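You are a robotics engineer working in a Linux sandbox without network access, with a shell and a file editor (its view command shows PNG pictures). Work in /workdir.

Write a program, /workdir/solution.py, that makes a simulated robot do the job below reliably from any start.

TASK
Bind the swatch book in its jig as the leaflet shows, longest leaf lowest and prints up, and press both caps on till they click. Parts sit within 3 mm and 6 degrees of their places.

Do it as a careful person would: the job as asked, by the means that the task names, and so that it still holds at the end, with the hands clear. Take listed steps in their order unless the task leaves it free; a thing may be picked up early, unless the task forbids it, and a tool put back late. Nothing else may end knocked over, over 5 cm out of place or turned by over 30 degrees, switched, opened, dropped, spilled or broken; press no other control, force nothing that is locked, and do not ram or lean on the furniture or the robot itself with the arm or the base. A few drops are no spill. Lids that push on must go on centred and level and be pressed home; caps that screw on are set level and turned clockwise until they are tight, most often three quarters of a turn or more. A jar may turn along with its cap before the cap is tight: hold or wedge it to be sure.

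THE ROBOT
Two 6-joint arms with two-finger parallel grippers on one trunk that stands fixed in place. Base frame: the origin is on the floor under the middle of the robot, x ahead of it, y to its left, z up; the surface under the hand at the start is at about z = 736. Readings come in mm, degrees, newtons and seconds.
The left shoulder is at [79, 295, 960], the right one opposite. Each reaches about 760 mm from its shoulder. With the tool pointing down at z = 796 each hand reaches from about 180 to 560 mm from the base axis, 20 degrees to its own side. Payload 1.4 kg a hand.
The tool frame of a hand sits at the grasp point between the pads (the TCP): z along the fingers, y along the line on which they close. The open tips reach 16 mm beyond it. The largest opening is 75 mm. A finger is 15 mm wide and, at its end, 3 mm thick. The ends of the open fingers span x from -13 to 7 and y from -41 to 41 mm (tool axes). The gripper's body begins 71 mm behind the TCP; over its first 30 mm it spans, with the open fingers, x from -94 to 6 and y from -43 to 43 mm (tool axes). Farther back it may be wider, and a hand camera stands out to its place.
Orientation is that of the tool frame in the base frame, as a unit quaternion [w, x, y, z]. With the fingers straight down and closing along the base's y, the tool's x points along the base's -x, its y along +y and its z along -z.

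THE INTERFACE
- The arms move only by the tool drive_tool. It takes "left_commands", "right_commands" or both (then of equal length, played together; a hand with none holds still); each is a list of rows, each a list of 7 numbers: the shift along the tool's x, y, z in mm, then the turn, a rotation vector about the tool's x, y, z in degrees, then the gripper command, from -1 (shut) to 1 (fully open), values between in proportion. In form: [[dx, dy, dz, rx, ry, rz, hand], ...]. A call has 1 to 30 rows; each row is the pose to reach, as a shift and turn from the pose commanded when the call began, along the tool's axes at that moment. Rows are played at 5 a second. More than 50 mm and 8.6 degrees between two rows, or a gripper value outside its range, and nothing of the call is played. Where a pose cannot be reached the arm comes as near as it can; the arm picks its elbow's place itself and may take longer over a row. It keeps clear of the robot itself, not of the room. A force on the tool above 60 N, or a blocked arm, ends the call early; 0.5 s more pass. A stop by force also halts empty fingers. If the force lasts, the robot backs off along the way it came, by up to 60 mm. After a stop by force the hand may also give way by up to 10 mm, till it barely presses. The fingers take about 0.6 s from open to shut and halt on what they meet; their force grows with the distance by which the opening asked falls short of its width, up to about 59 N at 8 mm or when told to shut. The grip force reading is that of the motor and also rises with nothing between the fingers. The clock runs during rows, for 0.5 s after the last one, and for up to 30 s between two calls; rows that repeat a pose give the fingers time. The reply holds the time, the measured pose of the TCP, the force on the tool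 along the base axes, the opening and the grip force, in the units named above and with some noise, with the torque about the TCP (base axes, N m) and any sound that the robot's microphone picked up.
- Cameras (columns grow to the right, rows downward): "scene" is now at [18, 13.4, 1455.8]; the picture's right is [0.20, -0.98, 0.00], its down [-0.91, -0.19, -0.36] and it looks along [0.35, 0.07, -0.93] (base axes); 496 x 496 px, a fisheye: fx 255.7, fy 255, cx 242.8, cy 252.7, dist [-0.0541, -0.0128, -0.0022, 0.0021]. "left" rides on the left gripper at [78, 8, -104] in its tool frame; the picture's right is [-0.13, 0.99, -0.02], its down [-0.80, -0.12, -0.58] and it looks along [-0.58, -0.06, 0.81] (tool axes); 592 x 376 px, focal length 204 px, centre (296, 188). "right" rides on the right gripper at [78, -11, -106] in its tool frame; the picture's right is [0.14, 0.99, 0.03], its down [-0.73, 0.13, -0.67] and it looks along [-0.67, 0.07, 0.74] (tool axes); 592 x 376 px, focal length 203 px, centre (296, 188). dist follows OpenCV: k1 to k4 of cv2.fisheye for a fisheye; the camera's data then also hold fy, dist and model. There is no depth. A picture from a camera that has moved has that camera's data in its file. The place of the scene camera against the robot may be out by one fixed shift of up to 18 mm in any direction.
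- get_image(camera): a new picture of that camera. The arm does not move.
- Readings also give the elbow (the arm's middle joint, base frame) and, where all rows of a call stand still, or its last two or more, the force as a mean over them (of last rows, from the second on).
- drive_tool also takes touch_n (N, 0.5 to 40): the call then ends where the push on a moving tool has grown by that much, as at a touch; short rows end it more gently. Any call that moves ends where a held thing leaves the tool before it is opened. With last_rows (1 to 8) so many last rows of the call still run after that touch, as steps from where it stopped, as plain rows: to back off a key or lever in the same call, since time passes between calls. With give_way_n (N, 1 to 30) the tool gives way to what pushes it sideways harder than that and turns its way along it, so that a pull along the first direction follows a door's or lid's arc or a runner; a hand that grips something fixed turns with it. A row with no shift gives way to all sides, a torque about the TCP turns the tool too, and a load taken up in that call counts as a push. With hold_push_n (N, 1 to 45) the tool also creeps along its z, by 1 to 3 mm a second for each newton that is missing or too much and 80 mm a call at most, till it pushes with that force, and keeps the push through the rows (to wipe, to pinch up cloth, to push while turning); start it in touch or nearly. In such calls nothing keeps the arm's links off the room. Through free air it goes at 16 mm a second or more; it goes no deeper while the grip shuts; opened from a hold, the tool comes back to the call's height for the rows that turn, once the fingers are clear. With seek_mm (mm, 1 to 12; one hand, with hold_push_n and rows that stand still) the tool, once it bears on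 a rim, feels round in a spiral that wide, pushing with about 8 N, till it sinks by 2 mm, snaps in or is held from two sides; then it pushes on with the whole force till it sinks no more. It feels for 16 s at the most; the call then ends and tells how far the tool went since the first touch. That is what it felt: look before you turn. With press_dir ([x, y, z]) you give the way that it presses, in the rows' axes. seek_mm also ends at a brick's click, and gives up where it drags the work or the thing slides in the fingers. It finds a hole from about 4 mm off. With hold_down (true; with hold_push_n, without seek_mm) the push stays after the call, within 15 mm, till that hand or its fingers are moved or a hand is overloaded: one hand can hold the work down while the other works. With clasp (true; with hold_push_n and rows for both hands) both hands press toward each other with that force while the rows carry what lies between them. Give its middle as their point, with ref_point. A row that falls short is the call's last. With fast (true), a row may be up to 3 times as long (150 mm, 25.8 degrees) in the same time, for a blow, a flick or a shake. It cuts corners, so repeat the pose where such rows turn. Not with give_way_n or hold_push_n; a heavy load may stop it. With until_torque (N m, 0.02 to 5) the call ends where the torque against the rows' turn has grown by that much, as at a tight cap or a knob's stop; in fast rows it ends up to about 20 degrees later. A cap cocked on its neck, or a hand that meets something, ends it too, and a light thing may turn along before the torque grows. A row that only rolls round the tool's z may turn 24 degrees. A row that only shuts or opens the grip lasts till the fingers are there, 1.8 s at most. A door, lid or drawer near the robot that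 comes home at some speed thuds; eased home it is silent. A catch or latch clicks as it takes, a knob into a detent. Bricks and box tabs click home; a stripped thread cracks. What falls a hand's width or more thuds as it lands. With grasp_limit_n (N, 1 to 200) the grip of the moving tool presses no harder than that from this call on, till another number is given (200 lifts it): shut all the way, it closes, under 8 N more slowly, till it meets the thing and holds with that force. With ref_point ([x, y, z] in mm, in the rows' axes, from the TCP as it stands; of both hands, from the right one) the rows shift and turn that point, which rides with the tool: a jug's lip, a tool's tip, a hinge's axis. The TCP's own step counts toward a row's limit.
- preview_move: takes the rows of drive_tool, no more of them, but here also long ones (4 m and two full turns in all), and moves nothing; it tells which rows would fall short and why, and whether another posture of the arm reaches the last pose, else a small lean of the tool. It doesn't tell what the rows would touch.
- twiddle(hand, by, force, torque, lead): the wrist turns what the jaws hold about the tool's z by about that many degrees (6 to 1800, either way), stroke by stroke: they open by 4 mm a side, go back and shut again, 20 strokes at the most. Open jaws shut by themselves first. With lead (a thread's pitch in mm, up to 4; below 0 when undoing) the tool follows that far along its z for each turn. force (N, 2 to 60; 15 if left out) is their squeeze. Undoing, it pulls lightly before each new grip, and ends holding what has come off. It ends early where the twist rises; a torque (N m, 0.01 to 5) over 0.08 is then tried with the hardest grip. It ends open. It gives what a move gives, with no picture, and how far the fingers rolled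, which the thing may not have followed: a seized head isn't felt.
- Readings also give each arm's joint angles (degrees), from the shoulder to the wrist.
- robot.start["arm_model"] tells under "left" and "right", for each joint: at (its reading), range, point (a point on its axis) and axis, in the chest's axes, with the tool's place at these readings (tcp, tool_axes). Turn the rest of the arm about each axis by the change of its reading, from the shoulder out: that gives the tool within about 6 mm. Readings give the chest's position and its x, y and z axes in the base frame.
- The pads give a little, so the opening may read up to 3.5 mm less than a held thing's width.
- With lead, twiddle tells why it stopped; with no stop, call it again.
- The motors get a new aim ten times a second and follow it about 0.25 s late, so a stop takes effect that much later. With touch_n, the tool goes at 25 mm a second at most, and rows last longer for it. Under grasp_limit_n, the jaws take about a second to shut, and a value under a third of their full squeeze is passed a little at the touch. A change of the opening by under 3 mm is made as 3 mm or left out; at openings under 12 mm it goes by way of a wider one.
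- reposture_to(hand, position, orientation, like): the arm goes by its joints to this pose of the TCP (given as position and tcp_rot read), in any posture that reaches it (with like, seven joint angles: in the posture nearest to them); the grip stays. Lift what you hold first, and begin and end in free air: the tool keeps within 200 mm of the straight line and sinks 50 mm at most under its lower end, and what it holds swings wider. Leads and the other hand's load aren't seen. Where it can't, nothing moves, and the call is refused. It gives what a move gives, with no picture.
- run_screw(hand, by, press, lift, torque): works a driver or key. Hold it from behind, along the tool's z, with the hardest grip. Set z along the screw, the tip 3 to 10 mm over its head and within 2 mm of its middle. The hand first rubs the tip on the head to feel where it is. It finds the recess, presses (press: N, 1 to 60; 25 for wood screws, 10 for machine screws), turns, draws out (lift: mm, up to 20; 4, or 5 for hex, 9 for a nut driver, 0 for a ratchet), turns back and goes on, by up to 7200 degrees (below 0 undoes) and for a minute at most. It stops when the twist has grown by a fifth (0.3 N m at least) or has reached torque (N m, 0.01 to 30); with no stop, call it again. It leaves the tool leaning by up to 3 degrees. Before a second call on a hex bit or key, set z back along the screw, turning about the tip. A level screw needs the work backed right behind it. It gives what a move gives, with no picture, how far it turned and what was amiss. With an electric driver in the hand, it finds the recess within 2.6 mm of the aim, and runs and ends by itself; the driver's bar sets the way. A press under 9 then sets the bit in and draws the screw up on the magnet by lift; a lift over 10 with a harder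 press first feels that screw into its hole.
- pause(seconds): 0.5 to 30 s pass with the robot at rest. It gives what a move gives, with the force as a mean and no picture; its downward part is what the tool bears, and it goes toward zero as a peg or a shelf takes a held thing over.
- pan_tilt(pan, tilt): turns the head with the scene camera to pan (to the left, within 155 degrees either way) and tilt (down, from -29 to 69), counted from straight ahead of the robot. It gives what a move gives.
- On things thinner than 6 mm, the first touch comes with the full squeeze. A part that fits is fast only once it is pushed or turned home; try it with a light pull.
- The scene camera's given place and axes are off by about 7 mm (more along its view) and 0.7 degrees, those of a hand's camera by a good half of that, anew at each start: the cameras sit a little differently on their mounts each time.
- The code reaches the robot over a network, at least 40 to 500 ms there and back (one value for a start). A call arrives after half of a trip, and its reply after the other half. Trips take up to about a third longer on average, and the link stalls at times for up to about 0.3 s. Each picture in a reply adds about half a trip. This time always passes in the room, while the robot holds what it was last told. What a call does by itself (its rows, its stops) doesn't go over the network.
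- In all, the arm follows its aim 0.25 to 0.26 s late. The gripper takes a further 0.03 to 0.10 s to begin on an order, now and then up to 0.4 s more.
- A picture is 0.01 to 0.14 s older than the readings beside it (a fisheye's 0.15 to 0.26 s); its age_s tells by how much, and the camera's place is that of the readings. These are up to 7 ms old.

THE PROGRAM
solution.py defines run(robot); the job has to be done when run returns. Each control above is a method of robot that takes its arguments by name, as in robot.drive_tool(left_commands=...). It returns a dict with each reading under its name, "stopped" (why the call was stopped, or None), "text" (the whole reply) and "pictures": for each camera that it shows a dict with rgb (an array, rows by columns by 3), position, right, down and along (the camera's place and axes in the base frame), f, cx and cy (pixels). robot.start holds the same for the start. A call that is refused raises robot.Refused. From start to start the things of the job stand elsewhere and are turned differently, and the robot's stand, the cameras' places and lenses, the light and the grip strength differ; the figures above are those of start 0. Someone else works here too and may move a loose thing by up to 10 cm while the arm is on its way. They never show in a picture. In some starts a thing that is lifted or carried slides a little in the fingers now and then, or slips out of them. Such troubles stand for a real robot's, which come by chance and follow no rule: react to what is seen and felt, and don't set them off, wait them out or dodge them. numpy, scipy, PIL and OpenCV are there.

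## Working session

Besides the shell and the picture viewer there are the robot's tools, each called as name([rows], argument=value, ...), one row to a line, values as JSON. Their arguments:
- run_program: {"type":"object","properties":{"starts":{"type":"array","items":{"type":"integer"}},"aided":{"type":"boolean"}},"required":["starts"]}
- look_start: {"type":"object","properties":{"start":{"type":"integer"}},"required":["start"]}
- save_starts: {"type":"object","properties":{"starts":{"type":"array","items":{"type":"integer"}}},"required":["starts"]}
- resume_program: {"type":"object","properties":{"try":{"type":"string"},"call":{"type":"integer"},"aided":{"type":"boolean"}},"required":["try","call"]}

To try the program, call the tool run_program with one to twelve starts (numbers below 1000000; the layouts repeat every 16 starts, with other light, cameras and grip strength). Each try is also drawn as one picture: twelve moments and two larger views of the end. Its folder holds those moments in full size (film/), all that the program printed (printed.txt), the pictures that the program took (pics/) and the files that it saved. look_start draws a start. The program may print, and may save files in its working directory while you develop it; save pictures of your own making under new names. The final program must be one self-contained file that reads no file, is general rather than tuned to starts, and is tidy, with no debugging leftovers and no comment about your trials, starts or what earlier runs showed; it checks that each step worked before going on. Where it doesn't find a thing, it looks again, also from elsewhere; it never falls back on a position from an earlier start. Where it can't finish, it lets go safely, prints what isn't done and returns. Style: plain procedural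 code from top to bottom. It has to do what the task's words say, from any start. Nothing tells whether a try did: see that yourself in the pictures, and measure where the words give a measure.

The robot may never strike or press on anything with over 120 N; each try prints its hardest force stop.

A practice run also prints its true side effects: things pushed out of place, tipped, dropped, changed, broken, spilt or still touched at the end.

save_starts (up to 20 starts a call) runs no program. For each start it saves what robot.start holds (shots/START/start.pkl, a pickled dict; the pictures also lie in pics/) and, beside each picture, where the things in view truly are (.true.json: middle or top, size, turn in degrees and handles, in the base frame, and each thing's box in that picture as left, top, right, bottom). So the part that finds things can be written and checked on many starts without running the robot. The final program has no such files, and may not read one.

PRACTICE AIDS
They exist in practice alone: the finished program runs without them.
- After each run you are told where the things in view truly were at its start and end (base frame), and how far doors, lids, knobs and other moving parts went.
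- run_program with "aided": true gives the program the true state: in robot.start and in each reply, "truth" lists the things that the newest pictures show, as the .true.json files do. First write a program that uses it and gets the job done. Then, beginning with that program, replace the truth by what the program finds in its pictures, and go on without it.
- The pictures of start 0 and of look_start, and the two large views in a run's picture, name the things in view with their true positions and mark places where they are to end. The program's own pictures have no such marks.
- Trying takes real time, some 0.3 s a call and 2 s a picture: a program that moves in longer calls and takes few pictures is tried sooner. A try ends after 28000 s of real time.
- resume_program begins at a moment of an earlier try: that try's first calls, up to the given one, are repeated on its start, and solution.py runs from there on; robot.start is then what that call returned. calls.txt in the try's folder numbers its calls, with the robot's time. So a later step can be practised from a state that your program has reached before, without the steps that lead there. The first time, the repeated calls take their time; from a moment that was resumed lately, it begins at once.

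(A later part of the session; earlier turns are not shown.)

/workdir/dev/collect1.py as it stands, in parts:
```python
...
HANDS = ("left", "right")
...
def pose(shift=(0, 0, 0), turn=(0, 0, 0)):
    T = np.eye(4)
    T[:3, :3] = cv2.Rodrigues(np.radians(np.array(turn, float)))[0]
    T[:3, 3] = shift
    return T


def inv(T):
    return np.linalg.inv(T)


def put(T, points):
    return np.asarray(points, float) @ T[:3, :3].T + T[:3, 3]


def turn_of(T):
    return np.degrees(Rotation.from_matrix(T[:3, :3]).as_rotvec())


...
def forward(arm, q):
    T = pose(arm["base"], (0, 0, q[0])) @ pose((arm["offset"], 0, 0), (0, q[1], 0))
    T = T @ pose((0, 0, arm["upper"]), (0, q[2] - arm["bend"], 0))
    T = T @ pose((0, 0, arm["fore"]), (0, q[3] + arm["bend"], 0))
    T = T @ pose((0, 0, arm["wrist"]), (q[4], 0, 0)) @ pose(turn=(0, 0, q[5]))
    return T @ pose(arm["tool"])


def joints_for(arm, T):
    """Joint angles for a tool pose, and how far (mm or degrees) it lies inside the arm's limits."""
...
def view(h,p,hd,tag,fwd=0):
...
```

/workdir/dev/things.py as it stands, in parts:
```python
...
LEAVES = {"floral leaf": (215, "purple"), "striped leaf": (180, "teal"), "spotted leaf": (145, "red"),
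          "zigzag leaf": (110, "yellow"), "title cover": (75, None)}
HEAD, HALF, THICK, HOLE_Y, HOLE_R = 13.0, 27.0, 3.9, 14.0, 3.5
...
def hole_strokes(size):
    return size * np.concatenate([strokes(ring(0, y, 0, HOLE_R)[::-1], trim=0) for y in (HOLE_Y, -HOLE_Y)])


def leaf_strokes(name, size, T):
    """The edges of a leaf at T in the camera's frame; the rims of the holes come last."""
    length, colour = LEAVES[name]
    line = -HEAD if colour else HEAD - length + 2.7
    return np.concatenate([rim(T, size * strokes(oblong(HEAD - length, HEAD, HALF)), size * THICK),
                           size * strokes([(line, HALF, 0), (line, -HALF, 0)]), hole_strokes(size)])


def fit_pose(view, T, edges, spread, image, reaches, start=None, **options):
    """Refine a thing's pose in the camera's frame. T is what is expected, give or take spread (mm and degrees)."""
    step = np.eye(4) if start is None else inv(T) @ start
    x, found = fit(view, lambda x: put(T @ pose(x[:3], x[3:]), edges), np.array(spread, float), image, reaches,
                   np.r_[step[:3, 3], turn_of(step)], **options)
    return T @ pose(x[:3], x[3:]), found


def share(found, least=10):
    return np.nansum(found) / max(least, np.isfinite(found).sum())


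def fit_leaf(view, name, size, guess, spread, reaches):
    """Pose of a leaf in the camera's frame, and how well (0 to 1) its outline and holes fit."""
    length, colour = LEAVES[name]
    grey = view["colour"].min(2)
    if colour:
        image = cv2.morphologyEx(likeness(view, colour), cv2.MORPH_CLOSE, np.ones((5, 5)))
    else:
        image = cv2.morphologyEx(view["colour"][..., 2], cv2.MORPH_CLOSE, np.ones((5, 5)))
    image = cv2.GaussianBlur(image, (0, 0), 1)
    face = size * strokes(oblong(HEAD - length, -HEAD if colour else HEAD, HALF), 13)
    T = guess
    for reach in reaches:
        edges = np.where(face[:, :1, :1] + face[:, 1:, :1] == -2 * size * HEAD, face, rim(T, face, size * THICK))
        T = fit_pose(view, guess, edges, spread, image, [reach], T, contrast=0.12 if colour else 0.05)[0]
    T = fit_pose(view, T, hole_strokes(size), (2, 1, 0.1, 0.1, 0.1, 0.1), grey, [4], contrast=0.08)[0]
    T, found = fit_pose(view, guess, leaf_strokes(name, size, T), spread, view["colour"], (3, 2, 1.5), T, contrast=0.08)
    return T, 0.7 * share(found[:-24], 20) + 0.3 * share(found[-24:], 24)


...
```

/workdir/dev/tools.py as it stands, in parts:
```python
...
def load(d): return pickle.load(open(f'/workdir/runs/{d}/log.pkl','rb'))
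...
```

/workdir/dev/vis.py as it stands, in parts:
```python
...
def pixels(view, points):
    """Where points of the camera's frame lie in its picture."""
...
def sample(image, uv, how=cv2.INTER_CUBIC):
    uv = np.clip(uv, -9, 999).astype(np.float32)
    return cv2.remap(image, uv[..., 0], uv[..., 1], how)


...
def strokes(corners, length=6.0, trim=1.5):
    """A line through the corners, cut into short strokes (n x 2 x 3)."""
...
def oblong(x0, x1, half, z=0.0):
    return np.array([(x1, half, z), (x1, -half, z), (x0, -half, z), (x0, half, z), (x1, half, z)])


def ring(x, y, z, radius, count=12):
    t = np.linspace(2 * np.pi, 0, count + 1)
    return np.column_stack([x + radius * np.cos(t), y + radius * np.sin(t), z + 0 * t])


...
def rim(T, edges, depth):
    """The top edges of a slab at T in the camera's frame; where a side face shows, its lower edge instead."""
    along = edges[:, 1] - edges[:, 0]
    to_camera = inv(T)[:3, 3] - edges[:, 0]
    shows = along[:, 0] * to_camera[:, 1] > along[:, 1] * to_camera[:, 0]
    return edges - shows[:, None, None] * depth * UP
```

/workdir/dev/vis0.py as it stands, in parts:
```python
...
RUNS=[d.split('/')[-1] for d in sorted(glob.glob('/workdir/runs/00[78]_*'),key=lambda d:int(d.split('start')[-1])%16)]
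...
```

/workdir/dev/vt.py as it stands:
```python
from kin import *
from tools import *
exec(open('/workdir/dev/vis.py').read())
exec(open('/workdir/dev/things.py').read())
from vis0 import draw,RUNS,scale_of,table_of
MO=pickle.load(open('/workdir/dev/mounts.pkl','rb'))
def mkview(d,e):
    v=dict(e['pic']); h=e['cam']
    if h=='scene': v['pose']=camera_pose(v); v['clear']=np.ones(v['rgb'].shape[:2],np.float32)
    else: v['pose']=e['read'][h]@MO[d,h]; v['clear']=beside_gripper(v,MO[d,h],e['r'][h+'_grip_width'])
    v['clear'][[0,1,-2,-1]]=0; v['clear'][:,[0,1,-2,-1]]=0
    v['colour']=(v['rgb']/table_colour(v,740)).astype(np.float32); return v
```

View /workdir/pics/a.png

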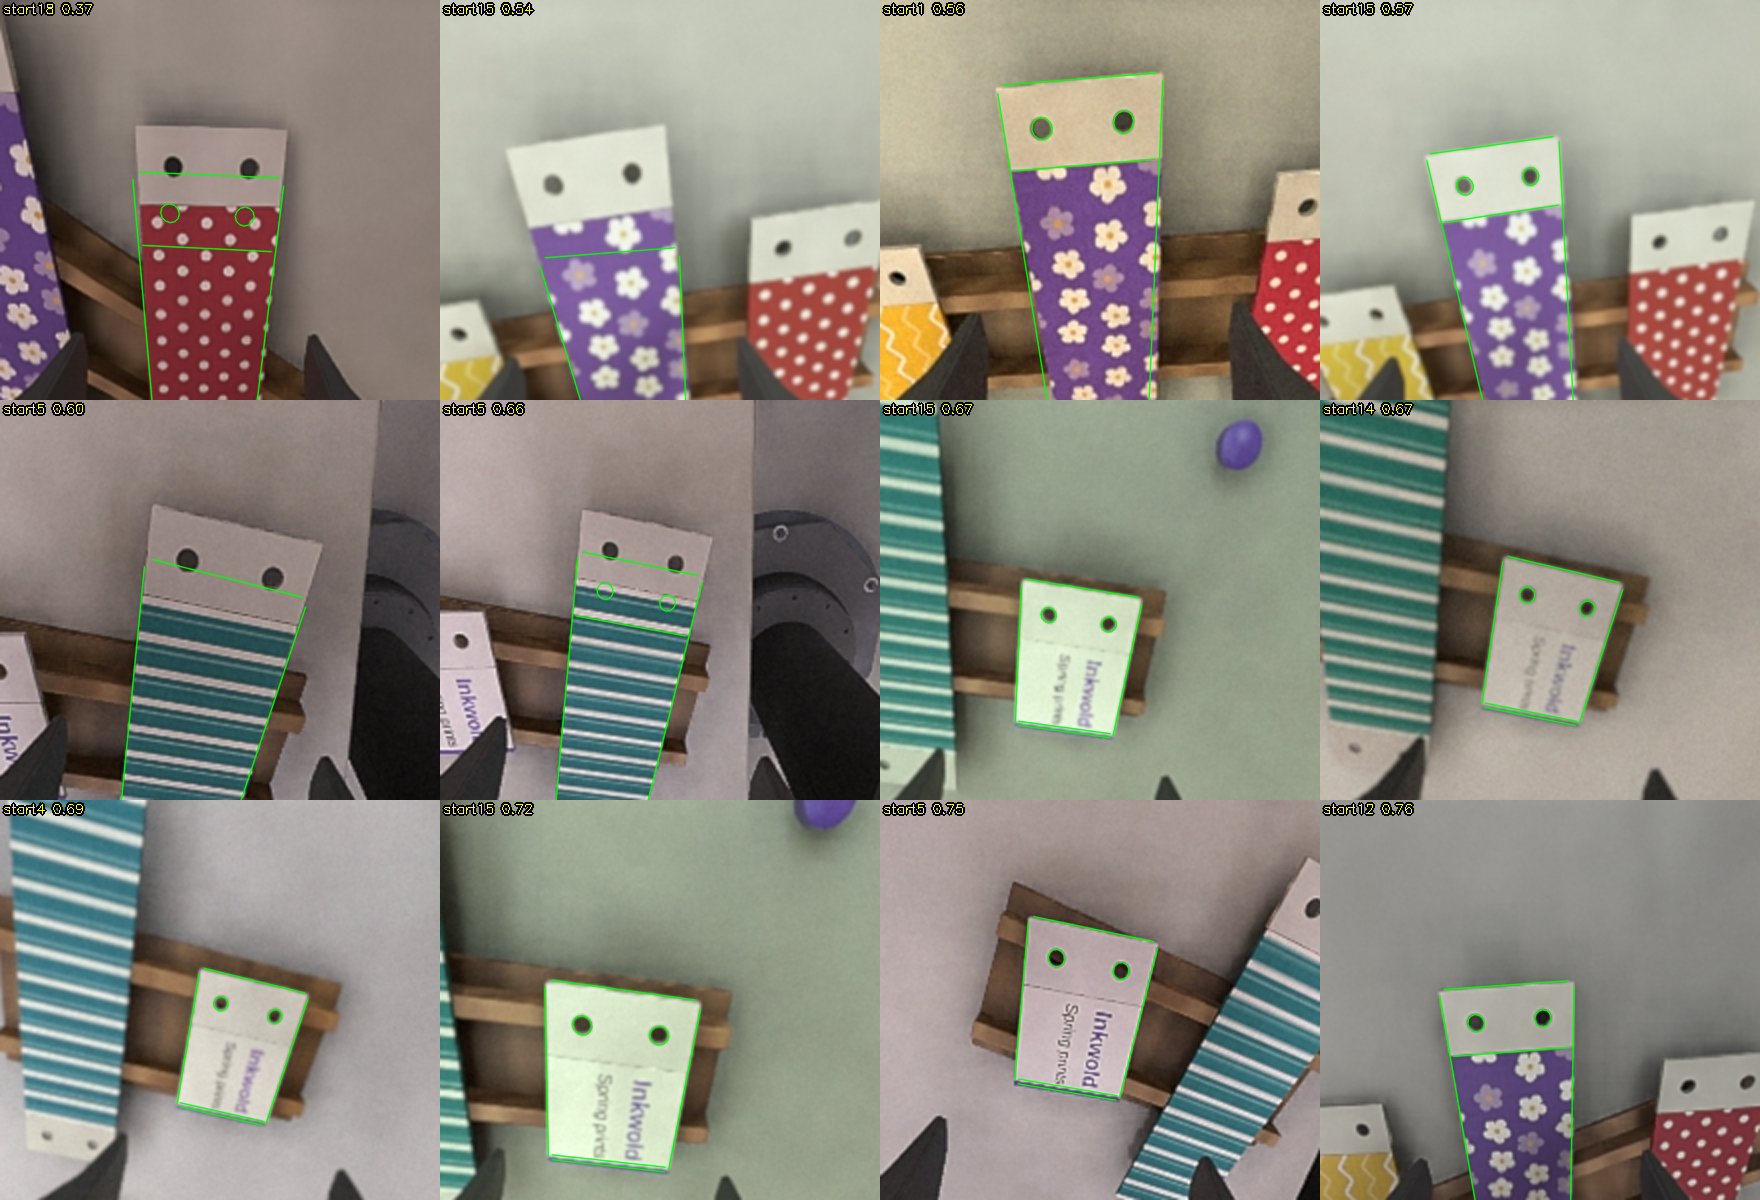

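```bash
cd /workdir/dev; python3 - <<'E'
s=open('things.py').read()
s=s.replace('''def fit_leaf(view''','''def onto_holes(view, size, T, reach):
    """T (camera's frame) slid along the leaf to where two dark holes stand in plain paper."""
    grey = cv2.GaussianBlur(view["colour"].min(2), (0, 0), 1) * view["clear"]
    shifts = np.array([(x, y, 0) for x in np.arange(-reach, reach + 0.1) for y in range(-3, 4)])
    depths = []
    for y in (HOLE_Y, -HOLE_Y):
        points = size * np.vstack([ring(0, y, 0, 2.2, 5), ring(0, y, 0, 6.5), ring(0, y, 0, 9)])
        values = sample(grey, pixels(view, put(T, shifts[:, None] + points)))
        depths.append(np.sort(values[:, 6:], 1)[:, 2] - values[:, :5].mean(1))
    return T @ pose(shifts[(np.min(depths, 0) + 0.3 * np.max(depths, 0)).argmax()])


def fit_leaf(view''')
s=s.replace('''    for reach in reaches:
        edges = np.where(face[:, :1, :1] + face[:, 1:, :1] == -2 * size * HEAD, face, rim(T, face, size * THICK))
        T = fit_pose(view, guess, edges, spread, image, [reach], T, contrast=0.12 if colour else 0.05)[0]
''','''    for reach in reaches:
        edges = np.where(face[:, :1, :1] + face[:, 1:, :1] == -2 * size * HEAD, face, rim(T, face, size * THICK))
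        T = fit_pose(view, guess, edges, spread, image, [reach], T, contrast=0.12 if colour else 0.05)[0]
        T = onto_holes(view, size, T, 4 * reach)
''')
s=s.replace('''    return np.concatenate([rim(T, size * strokes(oblong(HEAD - length, HEAD, HALF)), size * THICK),
                           size * strokes([(line, HALF, 0), (line, -HALF, 0)]), hole_strokes(size)])
''','''    outline = rim(T, size * strokes(oblong(HEAD - length, HEAD, HALF)), size * THICK)
    plain = (outline[:, 0, 2] == 0) | (outline[:, 0, 0] != outline[:, 1, 0])
    return np.concatenate([outline[plain], size * strokes([(line, HALF, 0), (line, -HALF, 0)]), hole_strokes(size)])
''').replace("0.7 * share(found[:-24], 20) + 0.3 * share(found[-24:], 24)","0.6 * share(found[:-24], 20) + 0.4 * share(found[-24:], 24)")
open('things.py','w').write(s)
E
OMP_NUM_THREADS=1 python3 t_leaf.py
cat > cal_kin.py <<'E'
from vt import *
V=pickle.load(open('/tmp/jv2.pkl','rb')); Lf=pickle.load(open('/tmp/lv.pkl','rb'))
AR=[]
for d in RUNS:
    D=load(d); tr=D['truth']
    for h in HANDS:
        a=D['arms'][h]; obs=[]
        for w in V:
            if w['d']==d and w['e']['cam']==h: obs.append((joints_for(a,w['e']['read'][h])[0],MO[d,h]@w['Tc'],w['W']@pose((0,0,w['hc']+1)),np.array([1,1,1,.3,.3,.4])))
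        for r in Lf:
            if r['d']==d and r['e']['cam']==h and r['q']>.7 and r['err'][-1]==0:
                t=tr[r['e']['tag'][:-3]]; obs.append((joints_for(a,r['e']['read'][h])[0],inv(r['e']['read'][h])@r['T']@pose((r['s']*(13-LEAVES[r['name']][0]/2),0,-2)),pose(t['centre'],(0,0,t['yaw']+180)),np.array([1,1,1.5,.8,.8,.4])))
        def res(x):
            o=[]
            for q,X,W,sg in obs:
                P=forward(a,q+x[:6])@X; o.append(np.r_[(P-W)[:3,3],turn_of(P@inv(W))])
            return np.array(o)
        sg=np.array([o[3] for o in obs]); x=least_squares(lambda x:np.r_[(res(x)/sg).ravel(),x/3],np.zeros(6)).x
        AR.append(res(x))
        if h=='left': print(d[9:],h,x,'before',np.sqrt((res(0*x)**2).mean(0)).round(1),'after',np.sqrt((res(x)**2).mean(0)).round(1))
AR=np.concatenate(AR); print(AR.mean(0),AR.std(0))
E
python3 cal_kin.py
```

```text
floral leaf [0.49 0.84 0.92 0.97]
striped leaf [0.62 0.71 0.95 1.  ]
spotted leaf [0.75 0.81 0.96 1.  ]
zigzag leaf [0.58 0.83 0.96 1.  ]
title cover [0.61 0.69 0.76 1.  ]
0 zigzag leaf [1.   0.83] [ 2.4  -2.14 -3.85 -0.43  7.62  5.  ] [0.45 1.44 1.34] [ 1.43 -7.24 -0.07]
3 striped leaf [0.94 0.83] [ 0.15 -1.05 -1.18 -1.09  4.9   0.  ] [-3.38 -0.3   0.35] [-0.61 -2.45  0.13]
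6 zigzag leaf [0.67 0.88] [-1.83 -1.69 -1.81  0.11  1.33  0.  ] [-0.16 -1.6   3.67] [-4.84 -1.04  0.23]
6 title cover [0.73 0.93] [ 3.29  1.46  3.57 -1.82  2.51  0.  ] [-1.38  0.19  0.54] [ 2.02  1.98 -0.12]
8 zigzag leaf [0.6  0.58] [ 0.33 -1.96 -4.97  1.55  2.83  0.  ] [-1.78 -0.13 -1.89] [ 1.3   0.31 -0.64]
8 title cover [0.74 1.  ] [-3.1   2.76 -4.58 -1.32  4.72  0.  ] [ 1.44 -7.61 -3.26] [ 1.42  2.8  -0.57]
9 floral leaf [0.96 0.92] [ 3.63  1.22  1.76 -1.64  3.77  0.  ] [-2.83  5.2  -1.5 ] [ 1.21  0.28 -0.04]
9 spotted leaf [0.99 0.98] [ 5.3   1.19  1.65 -1.63  4.89  0.  ] [-3.45  4.19 -0.59] [-0.43  0.13 -0.39]
10 striped leaf [0.91 0.94] [-0.69  4.7  -0.33 -1.82  0.87  0.  ] [-1.56 -0.32 -3.52] [0.43 4.15 0.2 ]
14 spotted leaf [0.88 0.96] [16.13 -0.52  5.08  0.4   5.17  0.  ] [-2.48  4.64 -3.09] [-0.    4.98 -0.02]
14 striped leaf [0.62 0.71] [-2.18 -1.92 -3.65 -2.53  4.55  0.  ] [-166.95    0.01   -4.13] [  -4.11   18.7  -178.3 ]
15 floral leaf [0.77 0.49] [-4.01 -0.1  -2.53  0.97  6.29  0.  ] [-4.22 -0.47 -5.78] [ 0.16  1.59 -1.59]
0 left [ 0.77  1.45 -1.49  1.91  0.11 -0.58] before [2.2 7.5 2.9 1.  1.7 1.3] after [1.6 4.5 1.  0.3 0.2 0.2]
1 left [ 0.75 -0.87  1.44 -1.79  1.84  0.56] before [2.8 3.9 1.5 2.4 2.2 0.2] after [1.8 2.  2.2 0.7 1.1 0.1]
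18 left [ 0.94  1.64 -1.59  2.33  1.52 -1.1 ] before [3.1 8.7 2.5 2.1 2.1 1.9] after [3.2 5.  0.9 0.6 0.6 0.2]
3 left [-0.29  0.55 -0.49  0.79 -0.57 -0.43] before [1.7 3.2 1.6 1.  1.  0.2] after [1.2 2.4 1.4 0.7 0.6 0.1]
4 left [-0.38  0.3  -0.13 -0.06 -1.29  0.64] before [1.8 2.7 2.3 1.  0.8 0.9] after [0.8 1.3 1.2 0.5 0.6 0.3]
5 left [ 0.21  0.05  0.32 -0.44  0.3   1.02] before [0.9 1.7 1.7 0.3 0.4 0.9] after [0.9 1.5 1.4 0.2 0.3 0.3]
6 left [-0.04 -0.79  1.33 -1.61  0.16  0.53] before [1.8 2.5 2.  1.  1.7 0.7] after [1.1 1.7 2.2 0.9 1.1 0.4]
7 left [-0.26  0.63 -0.67  0.26 -0.21  4.57] before [3.6 2.5 2.7 0.6 1.3 4.8] after [0.7 1.6 2.2 0.6 1.4 0.4]
8 left [ 0.51  0.57 -0.72  0.59  0.88  1.76] before [1.4 3.  2.3 1.7 1.3 1.2] after [0.8 1.8 2.2 1.2 1.3 0.3]
9 left [ 2.17  2.61 -3.13  3.92  2.92  0.37] before [6.  7.2 3.2 2.1 4.  1.9] after [1.4 4.2 2.2 0.4 0.4 0.4]
10 left [-0.2  -0.48  1.04 -1.74  0.3   1.41] before [3.2 4.  2.1 1.3 2.  1.6] after [1.1 1.6 2.7 0.9 1.2 0.3]
11 left [-1.88 -1.86  2.97 -4.02 -2.97  2.45] before [9.2 5.3 2.9 2.  4.6 4. ] after [2.4 2.1 2.4 0.5 1.  0.3]
12 left [-0.03 -3.09  5.86 -5.68  0.73 -0.52] before [5.1 9.3 2.5 1.5 3.7 0.4] after [2.9 5.7 2.6 0.2 1.2 0.3]
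13 left [-1.11 -1.26  2.22 -2.14 -2.97 -3.17] before [2.4 4.8 2.5 1.8 2.6 2.6] after [2.6 2.6 1.4 0.6 1.1 0.3]
14 left [ 0.24  4.01 -5.72  6.9  -0.33  0.76] before [14.5 12.   7.4  2.4  4.2  0.5] after [2.5 5.3 3.1 1.6 1.3 0.3]
15 left [-0.51 -0.2   0.81 -1.45 -0.32  1.95] before [3.  4.3 2.1 0.4 2.9 2.4] after [1.2 2.2 2.1 0.5 2.3 0.2]
[-0.1  -0.1  -0.47 -0.16  0.43  0.02] [2.86 2.8  2.97 1.62 2.3  0.42]
```

```bash
cd /workdir && ls && ls dev && cat dev/kin.py && cat dev/exp_base.py
```

```text
dev
mont.py
pics
runs
shots
solution.py
start0
tab.py
cal_fing.py
cal_jig.py
cal_jig2.py
cal_jig3.py
cal_kin.py
col.py
collect1.py
exp_base.py
kin.py
lib0.py
mounts.pkl
rect.py
t_leaf.py
things.py
tools.py
vis.py
vis0.py
vt.py
import numpy as np
import cv2
from scipy import ndimage
from scipy.optimize import least_squares
from scipy.spatial.transform import Rotation

HANDS = ("left", "right")
SIDE = {"left": 1, "right": -1}
UP = np.array([0.0, 0.0, 1.0])

# ---------------------------------------------------------------- poses (4 x 4, mm, degrees)


def pose(shift=(0, 0, 0), turn=(0, 0, 0)):
    T = np.eye(4)
    T[:3, :3] = cv2.Rodrigues(np.radians(np.array(turn, float)))[0]
    T[:3, 3] = shift
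    return T


def inv(T):
    return np.linalg.inv(T)


def put(T, points):
    return np.asarray(points, float) @ T[:3, :3].T + T[:3, 3]


def turn_of(T):
    return np.degrees(Rotation.from_matrix(T[:3, :3]).as_rotvec())


def heading_of(T):
    return np.degrees(np.arctan2(T[1, 0], T[0, 0]))


def norm(v):
    return float(np.linalg.norm(v))


# ---------------------------------------------------------------- the arms' geometry


def arm_links(model, chest):
    point, axis = np.array(model["point"]), np.array(model["axis"])
    wrist = point[5] + axis[5] * (axis[5] @ (point[4] - point[5]))
    fore = point[4] - point[3]
    return {
        "base": np.array([*point[0, :2], point[1, 2]]) + chest,
        "offset": norm((point[1] - point[0])[:2]),
        "upper": norm(point[3] - point[1]),
        "fore": norm(fore),
        "bend": model["at"][1] + model["at"][3] - np.degrees(np.arccos(fore[2] / norm(fore))),
        "wrist": norm(wrist - point[4]),
        "tool": np.array(model["tool_axes"]) @ (model["tcp"] - wrist),
    }


def forward(arm, q):
    T = pose(arm["base"], (0, 0, q[0])) @ pose((arm["offset"], 0, 0), (0, q[1], 0))
    T = T @ pose((0, 0, arm["upper"]), (0, q[2] - arm["bend"], 0))
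    T = T @ pose((0, 0, arm["fore"]), (0, q[3] + arm["bend"], 0))
    T = T @ pose((0, 0, arm["wrist"]), (q[4], 0, 0)) @ pose(turn=(0, 0, q[5]))
    return T @ pose(arm["tool"])


def joints_for(arm, T):
    """Joint angles for a tool pose, and how far (mm or degrees) it lies inside the arm's limits."""
    w = T[:3, 3] - T[:3, :3] @ arm["tool"] - arm["base"]
    swing = np.degrees(np.arctan2(w[1], w[0]))
    M = pose(turn=(0, 0, -swing)) @ T
    pitch = np.arctan2(M[0, 2], M[2, 2]) % (2 * np.pi)
    lean, roll = np.degrees([np.arcsin(np.clip(-M[1, 2], -1, 1)), np.arctan2(M[1, 0], M[1, 1])])
    out = np.hypot(w[0], w[1]) - arm["offset"] - arm["wrist"] * np.sin(pitch)
    up = w[2] - arm["wrist"] * np.cos(pitch)
    a, b, span = arm["upper"], arm["fore"], np.hypot(out, up)
    elbow = np.arccos(np.clip((span**2 - a * a - b * b) / (2 * a * b), -1, 1))
    lift = np.arctan2(out, up) - np.arctan2(b * np.sin(elbow), a + b * np.cos(elbow))
    lift, elbow = np.degrees(lift), np.degrees(elbow) + arm["bend"]
    q = np.array([swing, lift, elbow, np.degrees(pitch) - lift - elbow, lean, roll])
    room = min((a + b - span) / 3, (out - 110) / 3, 88 - abs(q[3]), 88 - abs(lean), 118 - abs(roll))
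    return q, room
import pickle
np.set_printoptions(precision=2, suppress=True, linewidth=170)
A={}; G={'truth':{}}; LOG=[]
def note(r):
    for t in r.get('truth',[]):
        k=t['name'] if t['name']!='post cap' else ('cap',t['centre'][0],t['centre'][1])
        G['truth'][k]=t
    if 'left_position' in r:
        G['r']=r
        for h in HANDS:
            q=r[h+'_tcp_rot']; T=pose(r[h+'_position']); T[:3,:3]=Rotation.from_quat([*q[1:],q[0]]).as_matrix(); A[h]['read']=T
def init(robot):
    G['robot']=robot
    for h in HANDS: A[h]=arm_links(robot.start['arm_model'][h],robot.start['chest position'])
    note(robot.start)
    for h in HANDS: A[h].update(aim=A[h]['read'],g=1.,name=h)
def play(h,Ts,**kw):
    a=A[h]
    for i in range(0,len(Ts),30):
        rel=[inv(a['aim'])@T for T in Ts[i:i+30]]
        r=G['robot'].drive_tool(**{h+'_commands':[[*map(float,D[:3,3]),*map(float,turn_of(D)),float(a['g'])] for D in rel]},**kw)
        a['aim']=Ts[i:i+30][-1]; note(r)
        if r['stopped']: print('STOP',r['text'])
    return r
def go(h,T,hold=0,**kw):
    a=A[h]; q0=joints_for(a,a['aim'])[0]; q1,room=joints_for(a,T)
    assert room>0
    n=1
    while True:
        Ts=[forward(a,q0+(q1-q0)*k/n) for k in range(n+1)]
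        D=[inv(x)@y for x,y in zip(Ts,Ts[1:])]
        if max(norm(d[:3,3]) for d in D)<45 and max(norm(turn_of(d)) for d in D)<8: break
        n+=1
    return play(h,Ts[1:]+[Ts[-1]]*hold,**kw)
def down(p,hd): return pose(p,(0,0,hd))@pose(turn=(180,0,0))
def leaned(h,p,hd):
    a=A[h]; az=np.arctan2(p[1]-a['base'][1],p[0]-a['base'][0]); ax=np.array([np.sin(az),-np.cos(az),0])
    for l in range(0,60,2):
        T=pose(p,ax*l)@down((0,0,0),hd)
        if joints_for(a,T)[1]>3: return T,l
    return None,99
def shot(c,tag=''):
    r=G['robot'].get_image(camera=c); note(r)
    LOG.append(dict(tag=tag,cam=c,pic=r['pictures'][c],r={k:v for k,v in G['r'].items() if k not in('pictures','truth','arm_model')},read={h:A[h]['read'] for h in HANDS},aim={h:A[h]['aim'] for h in HANDS}))
def dump(): pickle.dump(dict(log=LOG,truth=G['truth'],arms=A),open('log.pkl','wb')); print(' '*3000)
def park(h): go(h,down([200,500*SIDE[h],960],180+55*SIDE[h]))
```

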